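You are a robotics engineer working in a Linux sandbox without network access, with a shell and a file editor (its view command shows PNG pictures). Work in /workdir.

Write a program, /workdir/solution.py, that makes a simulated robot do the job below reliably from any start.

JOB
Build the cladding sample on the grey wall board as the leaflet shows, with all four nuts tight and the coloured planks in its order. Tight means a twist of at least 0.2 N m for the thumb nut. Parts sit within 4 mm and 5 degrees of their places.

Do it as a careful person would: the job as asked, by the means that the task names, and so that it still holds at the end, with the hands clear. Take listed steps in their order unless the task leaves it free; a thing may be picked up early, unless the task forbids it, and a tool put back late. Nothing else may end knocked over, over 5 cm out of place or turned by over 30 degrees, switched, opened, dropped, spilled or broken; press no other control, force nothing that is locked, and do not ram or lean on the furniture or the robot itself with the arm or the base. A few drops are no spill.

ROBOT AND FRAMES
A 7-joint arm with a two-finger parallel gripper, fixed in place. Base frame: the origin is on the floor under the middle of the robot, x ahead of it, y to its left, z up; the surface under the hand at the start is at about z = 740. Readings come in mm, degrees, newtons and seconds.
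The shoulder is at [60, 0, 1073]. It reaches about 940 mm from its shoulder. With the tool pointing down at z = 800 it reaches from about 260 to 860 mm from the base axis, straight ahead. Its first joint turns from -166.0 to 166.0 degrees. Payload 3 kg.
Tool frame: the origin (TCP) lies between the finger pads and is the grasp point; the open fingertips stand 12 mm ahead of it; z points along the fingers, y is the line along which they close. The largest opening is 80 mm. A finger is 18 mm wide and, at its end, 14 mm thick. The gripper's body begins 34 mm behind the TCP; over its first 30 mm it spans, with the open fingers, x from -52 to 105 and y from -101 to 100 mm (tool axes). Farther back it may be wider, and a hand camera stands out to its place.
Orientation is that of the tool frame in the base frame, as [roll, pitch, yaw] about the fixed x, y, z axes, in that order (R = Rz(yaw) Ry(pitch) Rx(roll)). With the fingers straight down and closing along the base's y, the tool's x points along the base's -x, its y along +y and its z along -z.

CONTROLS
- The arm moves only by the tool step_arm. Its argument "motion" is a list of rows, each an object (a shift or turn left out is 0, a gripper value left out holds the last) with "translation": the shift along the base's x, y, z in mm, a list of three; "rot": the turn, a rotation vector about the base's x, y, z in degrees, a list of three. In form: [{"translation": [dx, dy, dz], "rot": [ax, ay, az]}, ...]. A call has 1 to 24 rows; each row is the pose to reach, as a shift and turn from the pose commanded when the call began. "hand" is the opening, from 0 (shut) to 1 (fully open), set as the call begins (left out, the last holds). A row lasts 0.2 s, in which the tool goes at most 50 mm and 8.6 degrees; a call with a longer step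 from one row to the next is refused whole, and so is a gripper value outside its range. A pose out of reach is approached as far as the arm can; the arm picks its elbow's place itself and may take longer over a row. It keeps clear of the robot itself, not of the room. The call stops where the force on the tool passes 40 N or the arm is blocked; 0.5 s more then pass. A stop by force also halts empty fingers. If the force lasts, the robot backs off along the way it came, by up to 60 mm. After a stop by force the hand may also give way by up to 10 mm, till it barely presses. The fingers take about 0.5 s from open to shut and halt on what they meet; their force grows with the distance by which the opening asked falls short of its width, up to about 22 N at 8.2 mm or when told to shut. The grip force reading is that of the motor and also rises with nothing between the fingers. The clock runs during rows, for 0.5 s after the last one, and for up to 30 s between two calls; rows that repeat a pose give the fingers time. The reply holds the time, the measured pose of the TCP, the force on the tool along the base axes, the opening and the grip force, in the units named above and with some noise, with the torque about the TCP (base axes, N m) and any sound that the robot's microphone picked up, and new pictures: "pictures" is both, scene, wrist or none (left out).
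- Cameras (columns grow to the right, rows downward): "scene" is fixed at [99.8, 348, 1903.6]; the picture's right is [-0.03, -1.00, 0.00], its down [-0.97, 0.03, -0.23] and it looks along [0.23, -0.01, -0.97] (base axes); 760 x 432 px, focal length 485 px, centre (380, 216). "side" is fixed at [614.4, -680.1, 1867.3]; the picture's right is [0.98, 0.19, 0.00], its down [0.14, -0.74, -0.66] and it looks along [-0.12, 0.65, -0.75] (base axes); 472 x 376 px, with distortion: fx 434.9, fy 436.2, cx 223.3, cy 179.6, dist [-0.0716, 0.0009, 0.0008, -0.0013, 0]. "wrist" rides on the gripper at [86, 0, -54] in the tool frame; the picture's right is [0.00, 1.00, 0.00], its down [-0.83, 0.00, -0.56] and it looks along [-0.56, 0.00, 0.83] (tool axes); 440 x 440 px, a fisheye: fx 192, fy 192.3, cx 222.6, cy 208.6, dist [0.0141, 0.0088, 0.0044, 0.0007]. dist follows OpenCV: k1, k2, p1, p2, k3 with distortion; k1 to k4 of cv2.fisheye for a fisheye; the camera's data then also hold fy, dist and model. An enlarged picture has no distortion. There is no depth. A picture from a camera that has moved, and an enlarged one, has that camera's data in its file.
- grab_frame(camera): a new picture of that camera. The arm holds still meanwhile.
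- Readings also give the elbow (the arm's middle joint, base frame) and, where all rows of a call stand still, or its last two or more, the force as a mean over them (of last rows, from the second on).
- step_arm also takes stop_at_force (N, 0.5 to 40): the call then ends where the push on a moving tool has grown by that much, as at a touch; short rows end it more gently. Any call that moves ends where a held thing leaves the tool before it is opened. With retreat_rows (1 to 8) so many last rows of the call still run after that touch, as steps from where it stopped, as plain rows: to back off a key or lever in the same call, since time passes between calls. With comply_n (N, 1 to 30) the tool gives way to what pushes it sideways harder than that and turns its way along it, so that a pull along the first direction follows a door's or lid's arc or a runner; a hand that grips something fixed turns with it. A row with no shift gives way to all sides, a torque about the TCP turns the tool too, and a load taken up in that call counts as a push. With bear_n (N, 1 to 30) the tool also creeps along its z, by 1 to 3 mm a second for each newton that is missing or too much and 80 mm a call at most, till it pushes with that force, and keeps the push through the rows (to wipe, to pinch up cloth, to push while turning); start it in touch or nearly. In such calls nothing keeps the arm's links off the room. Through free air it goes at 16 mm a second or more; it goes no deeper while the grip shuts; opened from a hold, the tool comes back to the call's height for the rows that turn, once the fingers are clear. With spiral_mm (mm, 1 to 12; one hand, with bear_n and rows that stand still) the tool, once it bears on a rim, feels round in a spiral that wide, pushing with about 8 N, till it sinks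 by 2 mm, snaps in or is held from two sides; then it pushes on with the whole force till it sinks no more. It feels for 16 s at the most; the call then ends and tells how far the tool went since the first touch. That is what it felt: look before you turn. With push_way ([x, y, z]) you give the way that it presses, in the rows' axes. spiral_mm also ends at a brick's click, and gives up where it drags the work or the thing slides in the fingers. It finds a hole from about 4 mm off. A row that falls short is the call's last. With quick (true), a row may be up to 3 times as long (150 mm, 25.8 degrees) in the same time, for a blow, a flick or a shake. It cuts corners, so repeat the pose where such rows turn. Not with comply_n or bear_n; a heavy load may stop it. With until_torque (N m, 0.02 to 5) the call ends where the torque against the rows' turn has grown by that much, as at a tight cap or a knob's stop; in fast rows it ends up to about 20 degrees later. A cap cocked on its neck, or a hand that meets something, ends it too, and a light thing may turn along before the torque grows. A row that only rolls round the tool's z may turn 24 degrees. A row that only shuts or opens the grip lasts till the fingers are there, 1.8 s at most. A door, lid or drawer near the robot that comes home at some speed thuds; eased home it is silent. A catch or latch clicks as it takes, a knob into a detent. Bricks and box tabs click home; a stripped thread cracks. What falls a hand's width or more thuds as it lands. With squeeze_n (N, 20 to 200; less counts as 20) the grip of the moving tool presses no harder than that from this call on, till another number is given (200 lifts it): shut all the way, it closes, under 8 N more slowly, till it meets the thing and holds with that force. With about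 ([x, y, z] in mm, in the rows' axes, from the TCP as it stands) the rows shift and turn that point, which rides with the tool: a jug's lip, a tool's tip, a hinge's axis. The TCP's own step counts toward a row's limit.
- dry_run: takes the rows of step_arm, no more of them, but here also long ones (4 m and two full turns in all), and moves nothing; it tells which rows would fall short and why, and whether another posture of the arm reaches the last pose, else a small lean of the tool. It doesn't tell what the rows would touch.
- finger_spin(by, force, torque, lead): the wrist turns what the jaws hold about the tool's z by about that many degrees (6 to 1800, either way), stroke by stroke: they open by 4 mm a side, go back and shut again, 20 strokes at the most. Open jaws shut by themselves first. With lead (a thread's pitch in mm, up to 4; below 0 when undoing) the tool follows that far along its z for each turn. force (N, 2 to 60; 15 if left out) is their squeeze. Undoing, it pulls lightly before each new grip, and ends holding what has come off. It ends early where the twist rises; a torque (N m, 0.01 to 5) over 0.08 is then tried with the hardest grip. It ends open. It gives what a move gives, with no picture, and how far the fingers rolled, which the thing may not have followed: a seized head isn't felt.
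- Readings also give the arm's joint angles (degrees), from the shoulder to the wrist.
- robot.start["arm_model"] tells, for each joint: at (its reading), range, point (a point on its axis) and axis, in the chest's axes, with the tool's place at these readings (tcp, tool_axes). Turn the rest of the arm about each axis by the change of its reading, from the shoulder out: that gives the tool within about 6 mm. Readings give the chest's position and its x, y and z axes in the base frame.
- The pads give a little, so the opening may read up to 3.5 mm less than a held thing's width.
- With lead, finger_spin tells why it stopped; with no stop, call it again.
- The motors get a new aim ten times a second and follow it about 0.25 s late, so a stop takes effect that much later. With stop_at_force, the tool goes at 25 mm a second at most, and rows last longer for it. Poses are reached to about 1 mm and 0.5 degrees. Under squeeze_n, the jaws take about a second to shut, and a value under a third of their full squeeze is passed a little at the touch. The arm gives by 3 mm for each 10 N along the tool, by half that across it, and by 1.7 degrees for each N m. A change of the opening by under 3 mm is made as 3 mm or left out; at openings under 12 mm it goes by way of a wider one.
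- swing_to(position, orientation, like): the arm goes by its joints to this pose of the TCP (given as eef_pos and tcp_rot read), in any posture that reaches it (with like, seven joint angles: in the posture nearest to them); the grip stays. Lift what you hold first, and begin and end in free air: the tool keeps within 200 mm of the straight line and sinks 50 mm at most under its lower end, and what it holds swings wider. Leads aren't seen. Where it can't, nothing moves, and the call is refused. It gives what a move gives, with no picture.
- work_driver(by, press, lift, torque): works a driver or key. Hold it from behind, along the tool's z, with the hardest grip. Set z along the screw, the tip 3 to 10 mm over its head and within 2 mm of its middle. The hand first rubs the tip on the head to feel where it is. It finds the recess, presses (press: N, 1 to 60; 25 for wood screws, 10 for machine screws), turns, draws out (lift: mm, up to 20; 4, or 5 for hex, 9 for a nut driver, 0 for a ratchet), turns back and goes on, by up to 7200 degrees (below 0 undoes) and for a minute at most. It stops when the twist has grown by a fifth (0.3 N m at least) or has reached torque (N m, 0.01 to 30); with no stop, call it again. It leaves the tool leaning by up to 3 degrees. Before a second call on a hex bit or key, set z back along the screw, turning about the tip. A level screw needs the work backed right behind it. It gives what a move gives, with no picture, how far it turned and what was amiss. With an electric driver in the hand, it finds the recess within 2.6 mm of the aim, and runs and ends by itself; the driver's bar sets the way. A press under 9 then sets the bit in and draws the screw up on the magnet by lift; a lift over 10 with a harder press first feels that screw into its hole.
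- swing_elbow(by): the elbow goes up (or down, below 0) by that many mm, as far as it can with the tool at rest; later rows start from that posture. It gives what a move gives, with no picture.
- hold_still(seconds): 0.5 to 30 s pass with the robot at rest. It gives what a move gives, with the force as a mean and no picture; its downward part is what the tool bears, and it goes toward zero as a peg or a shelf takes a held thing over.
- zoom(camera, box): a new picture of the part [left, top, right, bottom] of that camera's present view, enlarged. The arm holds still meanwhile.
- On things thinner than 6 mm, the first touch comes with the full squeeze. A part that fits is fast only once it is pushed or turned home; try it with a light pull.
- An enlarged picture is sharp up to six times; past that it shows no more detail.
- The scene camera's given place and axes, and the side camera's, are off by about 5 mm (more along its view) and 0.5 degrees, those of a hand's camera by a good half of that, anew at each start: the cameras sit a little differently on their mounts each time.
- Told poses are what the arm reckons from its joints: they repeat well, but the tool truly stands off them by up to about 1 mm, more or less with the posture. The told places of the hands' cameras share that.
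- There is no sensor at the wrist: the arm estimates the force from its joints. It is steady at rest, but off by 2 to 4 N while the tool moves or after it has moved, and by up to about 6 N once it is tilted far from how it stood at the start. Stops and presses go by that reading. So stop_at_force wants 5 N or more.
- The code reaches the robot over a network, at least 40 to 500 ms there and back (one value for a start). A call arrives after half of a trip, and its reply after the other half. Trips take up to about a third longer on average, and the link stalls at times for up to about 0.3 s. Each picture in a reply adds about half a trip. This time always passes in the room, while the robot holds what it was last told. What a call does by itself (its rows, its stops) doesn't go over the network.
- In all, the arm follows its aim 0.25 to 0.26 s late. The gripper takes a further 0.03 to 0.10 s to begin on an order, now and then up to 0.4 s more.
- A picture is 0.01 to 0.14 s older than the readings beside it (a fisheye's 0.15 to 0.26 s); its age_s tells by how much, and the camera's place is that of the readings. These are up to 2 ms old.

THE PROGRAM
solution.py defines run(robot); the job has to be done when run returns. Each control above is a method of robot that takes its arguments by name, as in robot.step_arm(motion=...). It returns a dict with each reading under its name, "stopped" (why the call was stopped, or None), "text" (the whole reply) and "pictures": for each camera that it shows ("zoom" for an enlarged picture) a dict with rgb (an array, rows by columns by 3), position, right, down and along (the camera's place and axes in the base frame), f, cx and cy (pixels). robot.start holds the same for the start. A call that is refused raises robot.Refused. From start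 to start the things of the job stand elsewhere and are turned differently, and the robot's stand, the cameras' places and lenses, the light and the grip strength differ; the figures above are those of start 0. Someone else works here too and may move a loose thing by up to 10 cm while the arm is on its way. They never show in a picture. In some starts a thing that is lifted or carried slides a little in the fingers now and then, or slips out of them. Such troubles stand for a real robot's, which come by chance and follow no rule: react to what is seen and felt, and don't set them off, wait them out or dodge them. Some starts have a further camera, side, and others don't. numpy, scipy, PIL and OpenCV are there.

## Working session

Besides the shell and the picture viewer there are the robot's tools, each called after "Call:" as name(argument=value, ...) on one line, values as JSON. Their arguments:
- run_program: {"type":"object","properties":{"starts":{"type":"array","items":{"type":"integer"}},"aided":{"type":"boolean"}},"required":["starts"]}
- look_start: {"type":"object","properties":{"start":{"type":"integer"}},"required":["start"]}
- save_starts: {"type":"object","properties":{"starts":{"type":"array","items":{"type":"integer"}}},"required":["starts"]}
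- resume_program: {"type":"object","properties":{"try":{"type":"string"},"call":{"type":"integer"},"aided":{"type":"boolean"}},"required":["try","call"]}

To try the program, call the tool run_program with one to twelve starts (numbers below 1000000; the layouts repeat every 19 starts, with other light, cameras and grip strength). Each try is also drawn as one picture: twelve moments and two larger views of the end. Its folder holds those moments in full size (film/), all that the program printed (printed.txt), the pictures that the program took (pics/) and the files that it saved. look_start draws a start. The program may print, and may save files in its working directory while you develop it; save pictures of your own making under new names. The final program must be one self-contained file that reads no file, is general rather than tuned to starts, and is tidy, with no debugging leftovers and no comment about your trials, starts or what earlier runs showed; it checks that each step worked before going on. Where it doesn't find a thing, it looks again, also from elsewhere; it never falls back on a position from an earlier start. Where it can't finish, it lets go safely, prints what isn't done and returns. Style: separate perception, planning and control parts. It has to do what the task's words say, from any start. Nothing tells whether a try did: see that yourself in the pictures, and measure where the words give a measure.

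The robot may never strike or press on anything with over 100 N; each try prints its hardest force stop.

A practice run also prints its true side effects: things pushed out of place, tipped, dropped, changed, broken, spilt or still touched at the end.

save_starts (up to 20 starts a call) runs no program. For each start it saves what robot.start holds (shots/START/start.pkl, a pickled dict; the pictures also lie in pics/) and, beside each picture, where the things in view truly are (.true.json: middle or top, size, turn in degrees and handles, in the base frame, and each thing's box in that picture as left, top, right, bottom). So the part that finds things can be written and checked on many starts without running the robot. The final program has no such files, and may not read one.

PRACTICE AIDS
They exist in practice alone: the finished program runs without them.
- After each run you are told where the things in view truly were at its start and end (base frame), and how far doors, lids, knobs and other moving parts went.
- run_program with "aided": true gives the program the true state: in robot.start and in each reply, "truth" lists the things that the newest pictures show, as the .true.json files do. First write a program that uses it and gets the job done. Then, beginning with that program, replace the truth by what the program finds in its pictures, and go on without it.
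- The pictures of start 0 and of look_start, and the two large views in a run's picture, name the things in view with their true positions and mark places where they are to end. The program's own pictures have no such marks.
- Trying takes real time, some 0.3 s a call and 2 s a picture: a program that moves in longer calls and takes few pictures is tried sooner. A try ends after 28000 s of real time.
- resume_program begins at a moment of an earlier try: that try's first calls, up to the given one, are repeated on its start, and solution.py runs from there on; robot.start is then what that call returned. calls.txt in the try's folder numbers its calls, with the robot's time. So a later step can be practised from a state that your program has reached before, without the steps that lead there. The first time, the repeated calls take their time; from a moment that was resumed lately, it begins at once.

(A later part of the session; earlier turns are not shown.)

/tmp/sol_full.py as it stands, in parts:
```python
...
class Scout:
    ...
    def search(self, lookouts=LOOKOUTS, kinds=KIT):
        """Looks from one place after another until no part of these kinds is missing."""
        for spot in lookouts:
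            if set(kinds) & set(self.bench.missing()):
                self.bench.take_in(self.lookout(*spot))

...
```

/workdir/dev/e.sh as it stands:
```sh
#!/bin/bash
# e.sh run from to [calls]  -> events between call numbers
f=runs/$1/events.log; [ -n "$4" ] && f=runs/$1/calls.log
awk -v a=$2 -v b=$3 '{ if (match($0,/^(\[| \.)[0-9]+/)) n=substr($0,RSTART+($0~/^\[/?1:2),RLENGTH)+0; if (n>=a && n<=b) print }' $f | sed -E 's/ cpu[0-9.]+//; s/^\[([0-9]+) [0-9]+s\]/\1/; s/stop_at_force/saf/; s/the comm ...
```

View /workdir/pics/a.png

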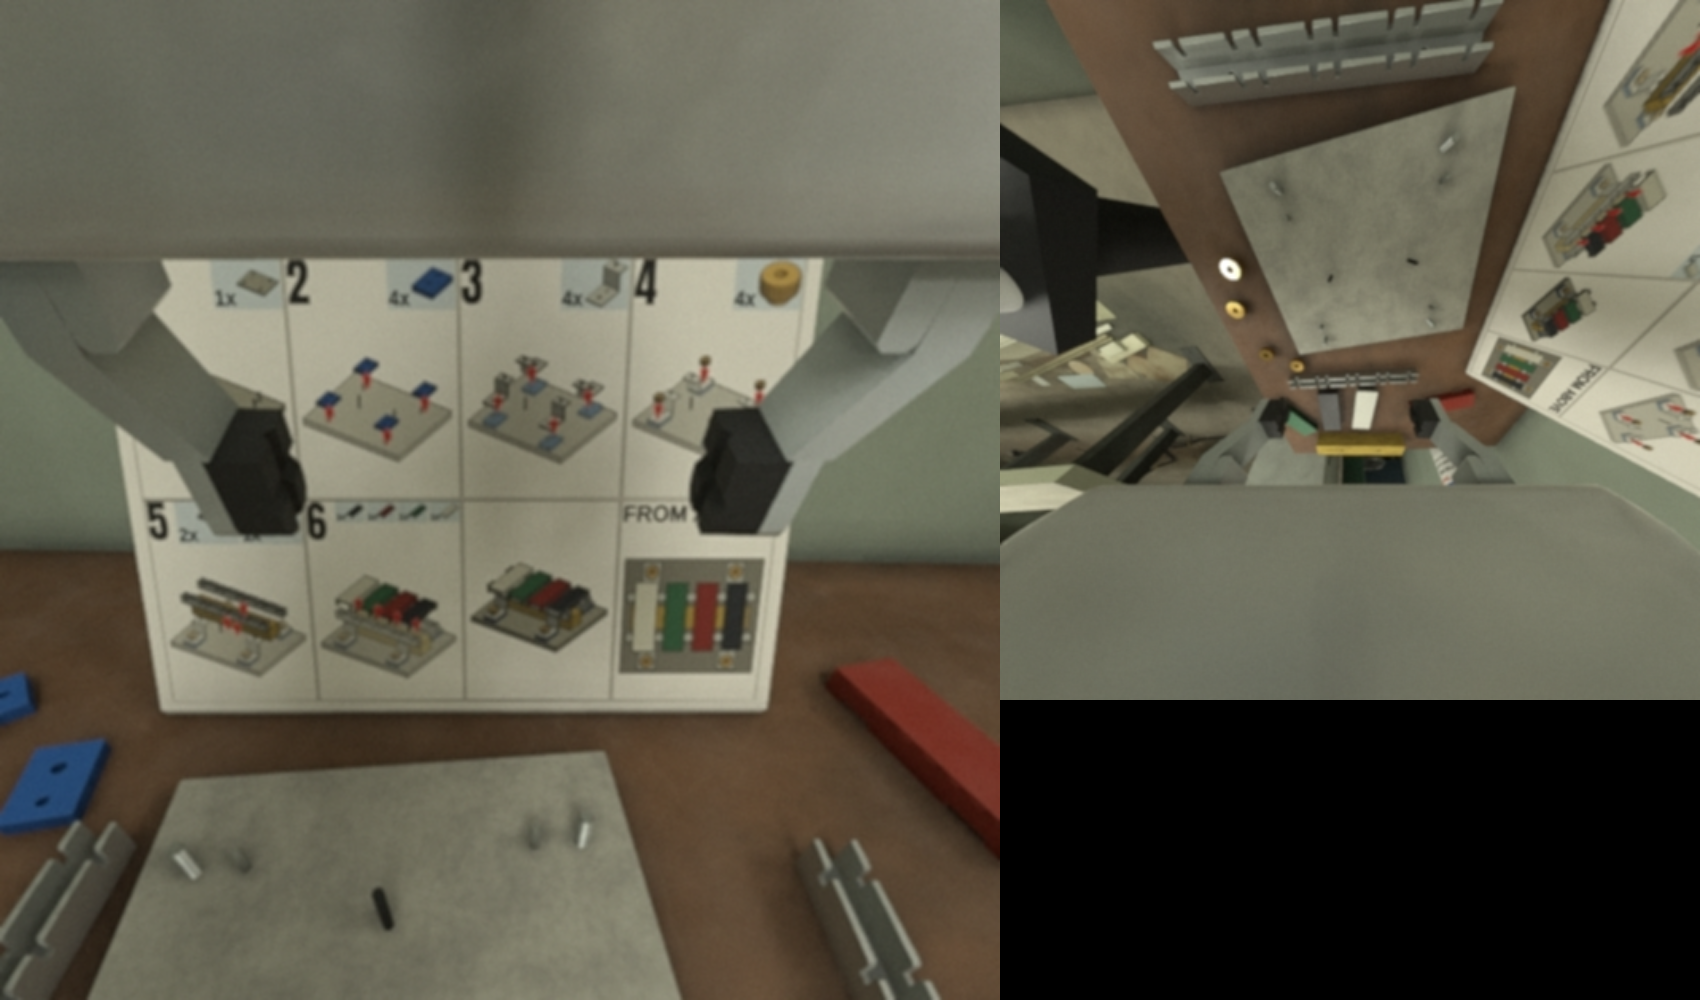

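```bash
cd /workdir; cat > dev/tq.py <<'E'
import sys,re,glob
for d in sorted(sum((glob.glob(f'/workdir/runs/{a}*') for a in sys.argv[1:]),[])):
    L=[l for l in open(d+'/calls.log',errors='replace') if l.startswith(' .')]; out=[]; lastn=0
    for i,l in enumerate(L):
        if 'until_torque' in l:
            n=int(l.split()[0][1:]); q=lambda s:int(re.search(r'q\[(.*?)\]',s)[1].split(',')[-1]); T=lambda s:float(re.search(r' T(\S+)',s)[1])
            if n-lastn>6: out.append('|')
            lastn=n; out.append('%d%s%.2f'%(q(l)-q(L[i-1]),'*' if 'stopped' in l else '_',T(l)-T(L[i-1])))
    print(d[-11:],' '.join(out))
E
python3 dev/tq.py 034 033 | cut -c1-330; grep -a -m3 -A3 until_torque runs/034_start62/calls.log | cut -c1-260
```

```text
033_start50 | 36_-0.02 35_-0.01 35_-0.06 35_0.16 34_0.00 24*-0.29 4*0.00 | 97_-0.01 97_0.06 70*-0.09 14*-0.19
033_start51 | 80_0.10 80_0.08 79_0.15 79_-0.05 78_-0.08 12*0.02 15*-0.18 | 92_-0.13 67*-0.19 95_-0.08 3*0.31 | 69_0.11 70_-0.02 70_0.04 70_0.03 14*-0.28 15*0.02 | 93_-0.02 68*0.01 31*0.11
033_start52 | 86_0.06 85_0.18 87_-0.06 87_0.05 50*0.07 17*-0.14 | 95_-0.06 96_0.01 95_0.02 84*-0.20 10*0.08 | 94_0.06 95_0.02 92*-0.18 16*-0.03 | 76_0.07 77_0.01 76_0.01 76_0.04 75_0.14 14*0.00 20*-0.05
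033_start53 | 95_-0.08 94_-0.04 67*0.20 35*-0.10 | 91_0.13 67*-0.16 13*0.18 | 88_-0.06 87_-0.13 87_-0.11 29*0.08 88_0.16 88_0.08 41*-0.07 | 92_-0.06 92_-0.04 76*-0.19 3*-0.03
033_start54 | 87_-0.07 88_-0.10 88_-0.01 88_-0.12 69*-0.08 48*0.01 | 72*0.20 84_-0.04 64*0.17 | 86_0.04 65*0.20 85_-0.02 84_0.03 85_0.17 87_-0.01 18*-0.22 | 98_0.03 97_0.07 97_0.07 81*-0.13 4*-0.13
033_start55 | 88_-0.09 88_0.20 64*-0.02 7*-0.07 | 102_-0.04 101_-0.09 21*-0.24 2*0.00 | 85_0.00 85_0.17 57*-0.19 5*-0.05 | 98_-0.01 48*0.21 28*-0.12
033_start56 | 37_-0.06 36_0.06 37_0.24 37_-0.16 37_-0.06 37_0.06 36_-0.07 37_-0.09 37*0.25 37_0.00 37_-0.20 17*0.06 | 94_0.14 94_0.14 67*0.09 22*0.16 | 103_-0.06 35*0.09 99*-0.16 | 92_-0.10 92_0.14 92_-0.03 68*-0.16 21*-0.32
033_start57 | 96_-0.10 96_0.09 96_0.13 75*-0.10 24*-0.35 | 87_-0.27 84_-0.09 85_-0.06 62*-0.19 3*0.12 | 87_-0.11 87_0.20 87_0.02 74*-0.55 1*-0.01
033_start58 | 88_0.10 89_-0.03 89_-0.03 69*-0.03 89_0.06 4*0.13 | 92_-0.04 93_-0.19 74*-0.10 93_-0.02 10*0.04 | 84_-0.02 86_0.15 85_-0.05 86_0.00 84*0.02 86_0.14 85_0.21 11*0.12 | 93*0.18 98_0.03 90*-0.13
033_start59 | 65*0.03 71*-0.02 | 92_0.08 93_-0.06 65*0.01 9*-0.04 | 23*0.15 88_0.03 88_0.05 88_-0.08 55*-0.13 | 41*0.22 77_-0.12 76_-0.03 58*0.09
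033_start60 | 88_-0.10 89_-0.13 88_-0.18 30*0.29 38*-0.09 | 14*0.31 88_-0.22 88_-0.06 77*0.29 | 85_0.01 85_0.14 85_0.01 64*-0.11 17*0.16 | 93_0.03 15*0.27 94_-0.15 83*0.01
033_start61 | 87_0.19 87_0.01 68*-0.11 78*-0.04 | 87_-0.07 87_-0.03 87_-0.17 87_0.06 12*-0.11 13*0.05 | 86_-0.08 85_-0.11 87_0.10 85_0.12 50*0.10 19*-0.09
034_start62 | 94_-0.10 94*0.08 93_0.04 94_0.19 94_-0.07 45*0.09 | 20*0.29 98_-0.09 97_-0.08 97_0.07 97_0.13 13*0.32 | 96_0.10 95_0.04 66*0.00 95_0.05 95_0.13 15*0.13 | 93_0.06 92_0.12 91_0.18 93_-0.15 92_-0.29 93_-0.17 92_-0.14 93_-0.18 72*-0.09 94_-0.23 94_-0.16 94_0.00 49*0.10
034_start63 | 95_0.10 94_0.07 84*0.00 11*0.27
034_start64 | 97_0.05 97_0.07 96*-0.06 97_0.17 17*-0.17 | 93_0.04 94_0.08 93_0.11 17*-0.19 18*-0.08 | 88_-0.03 88_0.13 88_-0.07 61*-0.01 88_0.05 5*-0.01 | 92_-0.04 92_-0.08 79*0.12 6*0.07
034_start65 | 89_0.11 30*0.28 89_-0.11 43*-0.13 | 36*-0.02 94_0.03 15*0.13 | 94_-0.03 75*0.02 5*-0.22 | 98_-0.01 98_-0.19 78*-0.09 2*-0.06
034_start66 | 98_-0.14 99_-0.09 76*0.03 8*-0.23
034_start67 | 87_0.06 87_0.05 23*0.20 87_-0.02 87*0.11 | 92_-0.08 92_0.00 83*-0.18 93_0.26 12*0.06 | 93_0.00 93_-0.16 86*0.18 93_0.16 13*0.08 | 96_0.02 97_-0.04 96_0.06 17*-0.01 19*0.13
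034_start68 | 88_-0.14 89_-0.13 88_-0.05 65*-0.16 12*0.25
034_start69 | 97_-0.02 96_0.04 96_0.03 72*0.07 14*-0.09 | 97_0.04 98_0.08 74*-0.23 15*-0.02 | 85_-0.04 84_0.08 34*0.11 42*-0.21 | 84_-0.02 84_0.12 84_-0.07 61*-0.05 14*-0.32
034_start70 | 78_-0.06 78_-0.05 21*0.28 79_-0.33 17*0.50
034_start71 | 14*0.14 86_0.17 18*0.17
034_start72 | 96_0.08 95_0.08 95_-0.08 80*-0.34 5*-0.02 | 91_0.08 92_-0.17 66*0.05 17*-0.07 | 87_-0.11 87_0.00 53*-0.03 11*-0.15 | 101_-0.04 102_-0.04 101_0.13 9*0.01 3*0.22
034_start73 | 87_0.12 87_0.06 87_0.03 87_0.14 41*0.04 10*0.09 | 85_-0.04 67*0.08 85_0.17 86_0.00 2*0.01 | 94_0.02 93_-0.01 93*-0.04 16*0.07 | 99_-0.13 98_0.04 81*-0.07 62*0.06
 .397  14 {'until_torque': 0.26} p[571.6, 132.0, 792.8] w26.3 g21 F[1.5, 4.8, -0.2] T-0.11 q[22, 26, -7, 130, 8, 24, 16]  
 .398  3 {'hand': 0.4} p[571.4, 131.1, 794.1] w32.4 g0 F[1.2, 1.4, -0.7] T-0.16 q[22, 26, -7, 130, 8, 24, 15]  
 .399  9 {'quick': True, 'hand': 0.4} p[571.1, 133.2, 793.4] w32.4 g0 F[0.8, 2.5, -0.8] T-0.02 q[0, 27, 13, 130, -15, 24, -79]  
 .400  3 {'hand': 0.0} p[570.3, 132.7, 793.2] w27.0 g22 F[-1.4, 1.4, -0.7] T-0.01 q[0, 27, 13, 130, -15, 24, -79]  
 .401  14 {'until_torque': 0.26} p[571.3, 132.1, 793.6] w26.3 g22 F[-0.6, 1.5, -1.5] T0.07 q[23, 26, -7, 130, 8, 24, 15] stopped in row 14: the torque grew by the amount asked; the commanded  
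 .402  3 {'hand': 0.4} p[571.3, 132.1, 793.6] w32.4 g0 F[-0.4, 0.6, -1.5] T0.00 q[23, 26, -7, 130, 8, 24, 15]  
 .403  9 {'quick': True, 'hand': 0.4} p[571.6, 133.8, 796.2] w32.4 g0 F[1.1, 0.2, -0.9] T-0.08 q[-1, 27, 14, 130, -16, 25, -78]  
 .404  3 {'hand': 0.0} p[570.9, 133.8, 796.0] w27.0 g22 F[-2.1, -0.9, -0.8] T0.01 q[-1, 27, 14, 130, -16, 25, -78]  
 .405  14 {'until_torque': 0.32} p[571.4, 132.0, 795.8] w26.3 g22 F[-0.9, 0.9, 0.4] T0.05 q[21, 26, -6, 131, 7, 23, 15]  
 .406  3 {'hand': 0.4} p[571.6, 131.9, 795.9] w32.4 g0 F[1.2, 1.1, -0.2] T-0.15 q[22, 26, -6, 131, 7, 23, 16]  
 .407  9 {'quick': True, 'hand': 0.4} p[571.1, 133.4, 796.0] w32.4 g0 F[-0.3, -0.8, -0.4] T0.00 q[-1, 27, 14, 130, -15, 25, -79]  
 .408  3 {'hand': 0.0} p[570.4, 133.3, 796.3] w27.0 g22 F[-4.1, -1.9, 2.0] T0.04 q[-1, 26, 14, 130, -15, 25, -79]  
```

```bash
cd /workdir; grep -a until_torque runs/034_start62/calls.log | cut -c1-130; grep -aho "\(crack\|click\|thud\)[a-z]*" runs/03*/calls.log | sort | uniq -c; for d in runs/03[34]*; do echo -n "${d: -2}:"; grep -a until_torque $d/calls.log | grep -ao " g[0-9]*" | tr -d ' g' | awk '{s+=$1;n++} END {printf "%.1f ", n?s/n:0}'; done; echo; dev/e.sh 034_start62 340 396 | tail -22
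```

```text
 .397  14 {'until_torque': 0.26} p[571.6, 132.0, 792.8] w26.3 g21 F[1.5, 4.8, -0.2] T-0.11 q[22, 26, -7, 130, 8, 24, 16]  
 .401  14 {'until_torque': 0.26} p[571.3, 132.1, 793.6] w26.3 g22 F[-0.6, 1.5, -1.5] T0.07 q[23, 26, -7, 130, 8, 24, 15] stopped i
 .405  14 {'until_torque': 0.32} p[571.4, 132.0, 795.8] w26.3 g22 F[-0.9, 0.9, 0.4] T0.05 q[21, 26, -6, 131, 7, 23, 15]  
 .409  14 {'until_torque': 0.32} p[572.2, 131.9, 795.8] w26.3 g22 F[1.4, -0.1, 0.1] T0.23 q[21, 26, -6, 130, 7, 24, 15]  
 .413  14 {'until_torque': 0.32} p[572.2, 132.1, 796.0] w26.3 g22 F[0.1, 1.5, -0.5] T-0.04 q[22, 26, -7, 131, 7, 24, 15]  
 .417  14 {'until_torque': 0.32} p[572.0, 133.5, 796.0] w26.6 g22 F[0.5, 0.9, -0.4] T0.11 q[11, 26, 4, 131, -4, 23, -33] stopped i
 .538  14 {'until_torque': 0.26} p[704.9, 275.1, 793.2] w27.0 g22 F[0.3, 1.9, -0.6] T0.15 q[10, 49, 15, 88, -17, 44, -47] stopped 
 .542  14 {'until_torque': 0.32} p[706.0, 274.5, 795.6] w27.0 g22 F[6.6, 1.9, -1.7] T-0.04 q[24, 48, -1, 89, 1, 43, 30]  
 .546  14 {'until_torque': 0.32} p[706.3, 274.3, 795.5] w26.3 g22 F[7.7, 1.7, -0.2] T-0.04 q[24, 48, -1, 89, 1, 43, 30]  
 .550  14 {'until_torque': 0.32} p[706.1, 274.2, 796.5] w27.0 g22 F[7.3, 2.1, -0.7] T0.04 q[24, 48, -1, 89, 1, 43, 30]  
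 .554  14 {'until_torque': 0.32} p[704.6, 274.5, 796.6] w26.6 g22 F[-0.1, -1.2, -1.0] T0.15 q[24, 47, -1, 89, 1, 43, 30]  
 .558  14 {'until_torque': 0.32} p[704.7, 275.6, 796.5] w26.6 g22 F[0.4, 0.5, -0.8] T0.24 q[9, 49, 17, 88, -18, 45, -54] stopped i
 .622  14 {'until_torque': 0.26} p[573.7, 398.0, 792.8] w27.0 g22 F[0.9, 4.7, -0.3] T-0.01 q[53, 42, -16, 103, 17, 38, 41]  
 .626  14 {'until_torque': 0.26} p[574.1, 397.9, 792.8] w26.3 g22 F[1.6, 5.0, 0.4] T0.09 q[52, 42, -15, 103, 17, 38, 40]  
 .630  14 {'until_torque': 0.26} p[574.1, 398.4, 792.6] w27.0 g22 F[-0.3, 1.7, 0.0] T-0.02 q[45, 41, -8, 103, 9, 37, 11] stopped i
 .634  14 {'until_torque': 0.32} p[573.5, 398.2, 796.2] w26.6 g22 F[1.0, 1.1, -0.8] T0.06 q[51, 41, -14, 103, 15, 38, 41]  
 .638  14 {'until_torque': 0.32} p[574.1, 398.0, 796.1] w26.6 g22 F[0.5, 0.3, -1.4] T0.20 q[51, 41, -14, 103, 15, 38, 40]  
 .642  14 {'until_torque': 0.32} p[574.0, 399.6, 796.2] w26.3 g21 F[-0.4, -0.6, -0.6] T0.05 q[34, 40, 4, 103, -4, 37, -40] stopped
 .704  14 {'until_torque': 0.26} p[440.0, 255.0, 792.3] w27.0 g22 F[0.0, 5.5, 0.2] T-0.04 q[63, 22, -24, 143, 28, 19, 20]  
 .708  14 {'until_torque': 0.26} p[439.9, 255.0, 792.8] w26.3 g22 F[0.4, 3.8, -0.5] T0.05 q[64, 22, -25, 143, 28, 20, 20]  
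 .712  14 {'until_torque': 0.26} p[439.3, 254.8, 792.9] w26.3 g22 F[-0.9, 4.7, 0.2] T0.12 q[64, 22, -25, 143, 29, 20, 19]  
 .716  14 {'until_torque': 0.26} p[439.2, 255.0, 792.7] w26.6 g22 F[-1.0, 4.6, 0.9] T-0.21 q[64, 22, -25, 143, 28, 19, 20]  
 .720  14 {'until_torque': 0.26} p[439.5, 255.0, 793.0] w26.6 g22 F[-0.3, 4.6, 0.1] T-0.10 q[64, 22, -25, 143, 29, 19, 20]  
 .724  14 {'until_torque': 0.26} p[439.5, 255.0, 793.0] w26.6 g22 F[-0.4, 4.4, -0.6] T-0.19 q[64, 22, -25, 143, 29, 19, 20]  
 .728  14 {'until_torque': 0.26} p[439.6, 255.2, 793.1] w26.6 g22 F[2.5, 4.6, -0.1] T-0.07 q[64, 22, -26, 143, 29, 19, 19]  
 .732  14 {'until_torque': 0.26} p[439.4, 255.1, 793.1] w26.6 g22 F[-0.4, 5.2, -1.1] T-0.05 q[64, 22, -25, 143, 29, 19, 20]  
 .736  14 {'until_torque': 0.26} p[439.4, 255.3, 792.8] w26.3 g22 F[0.9, 0.4, 0.0] T-0.12 q[58, 21, -20, 144, 23, 18, -1] stopped 
 .740  14 {'until_torque': 0.32} p[440.0, 255.0, 796.4] w26.6 g22 F[-0.4, -0.3, 0.6] T-0.10 q[63, 21, -25, 143, 27, 19, 21]  
 .744  14 {'until_torque': 0.32} p[440.0, 255.1, 796.2] w26.6 g22 F[0.6, 1.5, 0.5] T-0.10 q[63, 21, -24, 143, 26, 19, 21]  
 .748  14 {'until_torque': 0.32} p[440.3, 254.7, 796.2] w26.6 g22 F[-0.3, 1.3, -0.2] T0.06 q[63, 21, -24, 143, 26, 19, 21]  
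 .752  14 {'until_torque': 0.32} p[440.3, 256.6, 796.8] w26.3 g22 F[0.7, 1.2, -0.4] T0.07 q[51, 19, -14, 144, 16, 18, -23] stopped
50:25.7 51:28.5 52:20.5 53:17.3 54:20.3 55:28.7 56:25.5 57:31.4 58:16.9 59:19.6 60:20.1 61:21.8 62:17.4 63:17.3 64:19.3 65:26.0 66:20.7 67:16.5 68:19.3 69:22.9 70:32.0 71:16.4 72:22.9 73:16.1 
340 take_in missing []
341 close thumb nut d[0.1 0.3 0.0 -0.3] sup0.91 n173
341 plan thumb nut seat c0.1 tilt-0 tw14 s0.00 w27 p6.0 at 457.9 105.3 740.0 -0.9 571.1 131.7 784.0 -12.9
344 feel False off[0.0 -0.2 -0.3] w38.9
346 feel False off[0.1 -0.3 -0.5] w26.3
349 inhand thumb nut d[-0.3 -0.0 0.1 0.0 0.6 -0.0] sup0.93 n134
349 board d[-0.3 0.2 -0.1 -0.3] sup0.86 n821
351 feel False off[-0.2 -0.1 0.1] w26.3
354 board d[-0.3 0.5 -0.4 0.1] sup0.92 n477
354 onboard thumb nut d[0.1 0.4 -0.9 0.0 0.0 0.0] z21.0 sup0.87 n186
368 board d[0.2 0.1 -0.6 0.1] sup0.93 n487
368 onboard thumb nut d[0.0 0.3 -2.1 0.0 0.0 0.0] z18.9 sup0.90 n186
382 board d[-0.1 0.1 -0.6 -0.1] sup0.84 n463
382 onboard thumb nut d[0.1 0.5 -2.2 0.0 0.0 0.0] z16.7 sup0.91 n186
394 board d[-0.3 -0.2 -0.5 -0.0] sup0.85 n461
394 onboard thumb nut d[0.1 0.3 -1.7 0.0 0.0 0.0] z15.0 sup0.90 n186
```

```bash
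cd /workdir && ls && ls runs | tail -20 && grep -n "class NutDriver" -A 140 src/60_handling.py
```

```text
dev
pics
runs
shots
solution.py
src
start0
034_start66
034_start67
034_start68
034_start69
034_start70
034_start71
034_start72
034_start73
035_start74
035_start75
035_start76
035_start77
035_start78
035_start79
035_start80
035_start81
035_start82
035_start83
035_start84
035_start85
183:class NutDriver:
184-    """Screws a nut down its stud with the fingers, stroke by stroke."""
185-
186-    GRIP_HEIGHT = 22.0
187-    TIGHT = 0.26
188-
189-    def __init__(self, scout, stud, obstacles):
190-        self.scout, self.arm, self.bench = scout, scout.arm, scout.bench
191-        self.nut = Part(NUTS, stud.copy())
192-        self.axis = (self.bench.board @ stud)[:3, 3]
193-        lowest = transform(self.bench.board, (*stud[:2, 3], NUT_SEAT_Z + self.GRIP_HEIGHT))
194-        yaws = plan_strokes(lowest, obstacles)
195-        if yaws is None or yaws[0] - yaws[1] < 40.0:
196-            raise Setback('there is no room to turn the nut')
197-        self.first, self.last = yaws
198-
199-    def starting_seat(self):
200-        """The nut's pose on top of the stud with the hand at the start of a stroke."""
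201-        held = tool_pose(self.axis, self.first) @ self.arm.held.pose
202-        return inverse(self.bench.board) @ flat(*self.axis, bearing(held[:3, 0]))
203-
204-    def starting_grip(self, nut):
205-        """The grip, at the start of a stroke, on a nut that is on the stud already."""
206-        tool = tool_pose(nut.pose[:3, 3] + self.GRIP_HEIGHT * UP, self.first)
207-        return Grip(tool, inverse(tool) @ nut.pose, NUT_OPENING - 5.0, 2.5, 0.0)
208-
209-    def start(self):
210-        """Turns the held nut onto the thread while bearing on it, unless it is well on already."""
211-        arm = self.arm
212-        middle = arm.held_at(arm.aim).pose[:3, 3]
213-        if middle[2] > self.axis[2] - 4.0:
214-            turns = np.linspace(0.0, self.last - self.first, int((self.first - self.last) / TURN_PER_ROW) + 2)
215-            arm.follow([about(middle, turn('z', angle)) @ arm.aim for angle in turns], bear_n=6.0)
216-        self.nut.pose[2, 3] += min(0.0, middle[2] - self.axis[2])
217-        self.axis = arm.held_at(arm.pose).pose[:3, 3]
218-        arm.set_opening(NUT_OPENING)
219-
220-    def run_down(self):
221-        """Spins the nut until it is nearly on the bracket."""
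222-        per_stroke = STUD_PITCH * (self.first - self.last) / 360.0
223-        stalls = 0
224-        while stalls < 3:
225-            before = self.nut.pose[2, 3]
226-            left = self._measure() - NUT_SEAT_Z
227-            if left < 0.6 + per_stroke:
228-                return
229-            stalls += self.nut.pose[2, 3] > before - 0.3
230-            for _ in range(min(6, int((left - 0.6) / per_stroke))):
231-                self._swing(self.first, NUT_OPENING)
232-                self.axis[2] -= per_stroke
233-                self._swing(self.last, 0.0)
234-            self.arm.set_opening(NUT_OPENING)
235-        raise Setback('the nut does not run down its stud')
236-
237-    def tighten(self):
238-        """Turns slowly until the nut has twice stood firm against a twist beyond the one asked."""
239-        arm, firm = self.arm, 0
240-        for _ in range(int(1500.0 / (self.first - self.last)) + 4):
241-            self._swing(self.first, NUT_OPENING)
242-            arm.set_opening(0.0)
243-            end = tool_pose(self._grip_point(), self.last)
244-            stopped = arm.move(end, until_torque=self.TIGHT + 0.06 * firm)
245-            arm.set_opening(NUT_OPENING)
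246-            firm += bool(stopped)
247-            if firm == 2:
248-                return
249-        if not firm:
250-            raise Setback('the nut does not get tight')
251-
252-    def _grip_point(self):
253-        return self.axis + self.GRIP_HEIGHT * UP
254-
255-    def _swing(self, yaw, opening):
256-        """Gives the fingers time to open or shut, then turns the hand quickly to the yaw."""
257-        arm = self.arm
258-        now = wrap(tool_yaw(arm.aim), (self.first + self.last) / 2)
259-        yaws = np.linspace(now, yaw, int(abs(yaw - now) / 20.0) + 2)[1:]
260-        poses = [arm.aim] * 2 + [tool_pose(self._grip_point(), angle) for angle in yaws]
261-        if arm.follow(poses + poses[-1:], opening, quick=True):
262-            arm.set_opening(NUT_OPENING)
263-            raise Setback('the hand was stopped while turning the nut')
264-
265-    def _measure(self):
266-        """The nut's height over the board."""
267-        fit, = self.scout.measure_on_board([self.nut], (0.3, 0.3, 4.0, 0.0, 0.0, 0.0))
268-        if fit.support < LEAST_SUPPORT:
269-            raise Setback('the nut is not on its stud')
270-        self.nut.pose[2, 3] = fit.pose[2, 3]
271-        self.axis[2] = (self.bench.board @ self.nut.pose)[2, 3]
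272-        return fit.pose[2, 3]
```

```bash
cd /workdir && cat dev/use.sh && cat dev/spy.py && cat dev/tq.py && cat dev/e.sh
```

```text
#!/bin/bash
# use.sh [runs/NNN_startX/s####.pkl|-] [drops expr]  -> dev wrapper as solution.py
if [ -n "$1" ] && [ "$1" != "-" ]; then r=",resume='/workdir/$1'"; fi
if [ -n "$2" ]; then d=",drops=$2"; fi
printf "import sys; sys.path.insert(0,'/workdir/dev')\nimport spy\ndef run(robot): spy.main(robot$r$d)\n" > /workdir/solution.py
"""dev wrapper: logs calls, fits and states"""
import lib, traceback
from lib import *
class Rob:
    def __init__(s,r,n=0): s.r=r; s.n=n; s.start=r.start; s.Refused=r.Refused; s.t=r.start['time']
    def __getattr__(s,name):
        f=getattr(s.r,name)
        def g(**k):
            s.n+=1; rep=f(**k); s.t=rep.get('time',s.t)
            if name not in('zoom','grab_frame'):
                o={a:(round(b,2) if isinstance(b,float) else b) for a,b in k.items() if a!='motion'}
                log(' .%d %s %d %s p%s w%.1f g%.0f F%s T%.2f q%s %s %s'%(s.n,'' if name=='step_arm' else name,len(k.get('motion',[])),o or '',rep['eef_pos'],rep['gripper_width'],rep['gripper_force'],rep['contact_force'],rep['torque'][2],[round(q) for q in rep['joint angles']],rep['stopped'] and rep['stopped'][:70] or '',rep.get('sound') or ''),f='calls.log')
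            return rep
        return g
R=[None]; CARRIES={}; DROPS={}
def log(m,f=None):
    for n in (['calls.log'] if f else ['calls.log','events.log']): open(n,'a').write(('' if f else '[%d %.0fs] '%(R[0].n,R[0].t))+m+'\n')
def f2(v): return ' '.join('%.1f'%x for x in v)
def wrapf(obj,name,after):
    old=getattr(obj,name)
    def new(*a,**k):
        t0=time.process_time(); r=old(*a,**k); after(r,time.process_time()-t0,*a,**k); return r
    setattr(obj,name,new)
def tilt(t): return np.degrees(np.arccos(-t[2,2]))*np.sign(t[2,0])
last={}
def keep(tag,view,items):
    import copy
    n='v%04d_%s'%(R[0].n,tag); cv2.imwrite(n+'.jpg',overlay(view,items,sc=1,text=n)[:,:,::-1],[1,92])
    v=copy.copy(view); v._responses={}; v.__dict__.pop('levels',None); pickle.dump((v,[(getattr(i[0],'members',None) and 'G' or [k.name for k in KIT+[WALL_BOARD] if k.shape is i[0]][0],i[1]) for i in items]),open(n+'.pkl','wb'))
def state(job):
    b=job.scout.bench; a=job.arm; P=lambda p:p and (p.kind.name,p.pose,p.match,p.detail)
    return dict(table=(b.table.pose,b.table.half,b.table.walls),board=b.board,leaflet=b.leaflet,loose=[P(p) for p in b.loose],fitted=[P(p) for p in b.fitted],order=[k.name for k in job.order],arm=(None,a.mount,a.offset,a.aim,P(a.held)),mislaid=[P(p) for p in b.mislaid],vanished=[P(p) for p in b.vanished])
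NAMES={k.name:k for k in KIT}
def bench_of(D):
    P=lambda t:Part(NAMES[t[0]],*t[1:])
    return Bench(Table(*D['table']),D['board'],D['leaflet'],[P(t) for t in D['loose']],[P(t) for t in D['fitted']],[P(t) for t in D.get('mislaid',[])],[P(t) for t in D.get('vanished',[])])
def restore(job,D):
    a=job.arm; old,a.mount,a.offset,a.aim,h=D['arm']
    if old is not None: a.aim=a.aim@inverse(a.offset); a.offset=np.eye(4)
    a.pose=a.pose@a.offset; a.held=h and Part(NAMES[h[0]],*h[1:])
    job.bench=job.scout.bench=bench_of(D); job.order=[NAMES[n] for n in D['order']]; job.handler=Handler(job.scout)
def install():
    def m(r,dt,b,kind,*a):
        if r is None: log('plan none'); return
        if not r.part.stands and not isinstance(r,Drag): log('rescue roll%.0f lay incl%.0f roll%.0f up[%s]'%(np.degrees(np.arcsin(r.grip.tool[2,1])),np.degrees(np.arccos(np.clip(-(r.target@inverse(r.grip.held))[2,2],-1,1))),np.degrees(np.arcsin((r.target@inverse(r.grip.held))[2,1])),f2(10*r.target[2,:3])))
        log('plan %s %s c%.1f tilt%.0f tw%.0f s%.2f w%.0f p%.1f at %s %s cpu%.1f'%(r.part.kind.name,'DRAG' if isinstance(r,Drag) else 'table' if r.seat is None else 'seat',r.cost,tilt(r.grip.tool),twist_of(r.grip.tool),strain([r.grip.tool])[0],r.grip.width,r.grip.play,f2(xyzw(r.part.pose)),f2(r.slide) if isinstance(r,Drag) else f2(xyzw(r.target)),dt))
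    wrapf(lib,'plan_move',m)
    def h(r,dt,view,held,*_):
        log('inhand %s d[%s] sup%.2f n%d cpu%.1f'%(held.kind.name,f2(six(shift(*-held.middle)@r.pose@inverse(held.pose)@shift(*held.middle))),r.support,r.count,dt)); keep('hand',view,[(held.kind.shape,view.tool@r.pose)])
    wrapf(lib,'locate_in_hand',h)
    def fp(r,dt,views,shape,pose,*a,**k): last['fit']=r; last['pose']=pose; last['view']=views[0]; last['shape']=shape
    wrapf(lib,'fit_pose',fp)
    def rf(r,dt,view,kind,pose,*a):
        if sys._getframe(2).f_code.co_name=='inspect': log('close %s d[%s] sup%.2f n%d'%(kind.name,f2(xyzw(inverse(pose)@r.pose)),r.support,r.count)); keep('close',view,[(kind.shape,r.pose)])
    wrapf(lib,'refine',rf)
    def sb(r,dt,s,view,screens):
        f=last['fit']; log('board d[%s] sup%.2f n%d cpu%.1f'%(f2(xyzw(inverse(last['pose'])@f.pose)),f.support,f.count,dt))
        if f.support<.55: keep('board',view,[(last['shape'],f.pose)])
    wrapf(Scout,'sight_board',sb)
    def mb(r,dt,s,parts,*a):
        log('onboard '+'; '.join('%s d[%s] z%.1f sup%.2f n%d'%(p.kind.name,f2(six(inverse(p.pose)@f.pose)),f.pose[2,3],f.support,f.count) for p,f in zip(parts,r))); keep('on',last['view'],[(last['shape'],last['fit'].pose)])
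    wrapf(Scout,'measure_on_board',mb)
    def ti(r,dt,b,view): log('take_in cpu%.1f missing %s'%(dt,[k.name for k in b.missing()])); keep('all',view,[(p.kind.shape,p.pose) for p in b.loose])
    wrapf(Bench,'take_in',ti)
    def fe(r,dt,a,target,*_): log('feel %s off[%s] w%.1f'%(r,f2((a.pose-target)[:3,3]),a.width))
    wrapf(Arm,'feel',fe)
    def lr(r,dt,s,point):
        log('round at %s'%f2(point))
    wrapf(Scout,'look_round',lr)
    def ff(r,dt,pairs,table,kind,*a):
        it=[(kind.shape,r.pose)] if r else []
        for i,(a,b) in enumerate(pairs): keep('round%da'%i,a,[]); keep('round%db'%i,b,it)
        log('FOUND %s %s cpu%.1f'%(kind.name,r and 'm%.2f mid[%s] up[%s] stands %s'%(r.match,f2(r.middle),f2(10*r.pose[2,:3]),r.stands),dt))
    wrapf(lib,'find_fallen',ff)
    def sw(r,dt,a,pose,part=1.0): log('swing %.2f off %.1f/%.1f q%s'%(part,distance(a.pose,pose),angle_between(a.pose,pose),np.round(a.joints)),f='calls.log')
    wrapf(Arm,'swing_to',sw)
    gu=Job.give_up
    def give(job,e): log('GIVEUP '+''.join(traceback.format_exception(e))); gu(job,e)
    Job.give_up=give
    co=Handler._carry_over
    def carry(h,target,height):
        a=h.arm; k=a.held.kind.name.split()[-1]; CARRIES[k]=CARRIES.get(k,0)+1; inj=DROPS.get((k,CARRIES[k]))
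        if inj:
            frac,up,roll,xr=(*inj,0)[:4]; tool=clear_above(target@inverse(a.held.pose),a.hand,h.bench.obstacles(),height)
            c=plan_route(a.aim,tool,a.hand,h.bench.obstacles(),h.bench.hub); ps=[p for s,e in zip([a.aim]+c,c) for p in between(s,e,30.)]
            a.follow(ps[:max(1,int(frac*len(ps)))])
            if up: a.travel([raised(a.aim,up)])
            if roll: a.travel([a.aim@turn('y',roll)])
            if xr: a.travel([a.aim@turn('x',xr)])
            part=a.held_at(a.aim); log('INJECT drop '+k); a.set_opening(min(80,a.width+14)); a.set_opening(0.0)
            raise Mislaid('the %s slipped (injected)'%k,part)
        return co(h,target,height)
    Handler._carry_over=carry
    old=Job._advance
    def adv(job,kind):
        pickle.dump(state(job),open('s%04d.pkl'%R[0].n,'wb')); log('ADVANCE '+kind.name); return old(job,kind)
    Job._advance=adv
    old2=Job._recover
    def rec(job,s):
        pickle.dump(dict(state(job),setback=(str(s),isinstance(s,Mislaid) and (s.part.kind.name,s.part.pose))),open('s%04d.pkl'%R[0].n,'wb')); log('SETBACK '+str(s)+(' at '+f2(six(s.part.pose)) if isinstance(s,Mislaid) else '')); return old2(job,s)
    Job._recover=rec
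def main(robot,resume=None,drops=None):
    install(); n=0
    if drops=='random':
        g=np.random.default_rng(int(abs(np.asarray(robot.start['pictures']['wrist']['rgb'],int).sum())))
        for k,ns in dict(pad=(1,4),bracket=(1,4),nut=(1,4),slab=(1,),rail=(1,),plank=(1,4)).items():
            for i in ns: DROPS[k,i]=(g.uniform(.2,1),g.choice([0,0,30]),0)
    elif drops=='hard':
        g=np.random.default_rng(int(abs(np.asarray(robot.start['pictures']['wrist']['rgb'],int).sum())))
        for k,ns in dict(nut=(2,),slab=(1,),rail=(1,),plank=(2,),bracket=(3,)).items():
            for i in ns: DROPS[k,i]=(g.uniform(.1,.9),40,g.choice([0,20]) if k in('nut','bracket') else 0,g.choice([-28,28,0]))
    elif drops: DROPS.update(drops)
    if resume and robot.start['time']>1: n=int(resume[-8:-4])
    r=R[0]=Rob(robot,n); t0=time.time()
    try:
        if n:
            job=Job(r); D=pickle.load(open(resume,'rb')); restore(job,D)
            try:
                if D.get('setback'): m,p=D['setback']; job._recover(Mislaid(m,Part(NAMES[p[0]],p[1])) if p else Setback(m))
                job.build()
            except Exception as e: job.give_up(e)
        else: lib.run(r)
    except Exception as e:
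        log(traceback.format_exc()); print('EXC',repr(e)[:200])
    print('calls',r.n,'real %.0f cpu %.0f'%(time.time()-t0,time.process_time()))
import sys,re,glob
for d in sorted(sum((glob.glob(f'/workdir/runs/{a}*') for a in sys.argv[1:]),[])):
    L=[l for l in open(d+'/calls.log',errors='replace') if l.startswith(' .')]; out=[]; lastn=0
    for i,l in enumerate(L):
        if 'until_torque' in l:
            n=int(l.split()[0][1:]); q=lambda s:int(re.search(r'q\[(.*?)\]',s)[1].split(',')[-1]); T=lambda s:float(re.search(r' T(\S+)',s)[1])
            if n-lastn>6: out.append('|')
            lastn=n; out.append('%d%s%.2f'%(q(l)-q(L[i-1]),'*' if 'stopped' in l else '_',T(l)-T(L[i-1])))
    print(d[-11:],' '.join(out))
#!/bin/bash
# e.sh run from to [calls]  -> events between call numbers
f=runs/$1/events.log; [ -n "$4" ] && f=runs/$1/calls.log
awk -v a=$2 -v b=$3 '{ if (match($0,/^(\[| \.)[0-9]+/)) n=substr($0,RSTART+($0~/^\[/?1:2),RLENGTH)+0; if (n>=a && n<=b) print }' $f | sed -E 's/ cpu[0-9.]+//; s/^\[([0-9]+) [0-9]+s\]/\1/; s/stop_at_force/saf/; s/the commanded pose.*//' | cut -c1-${W:-190}
```

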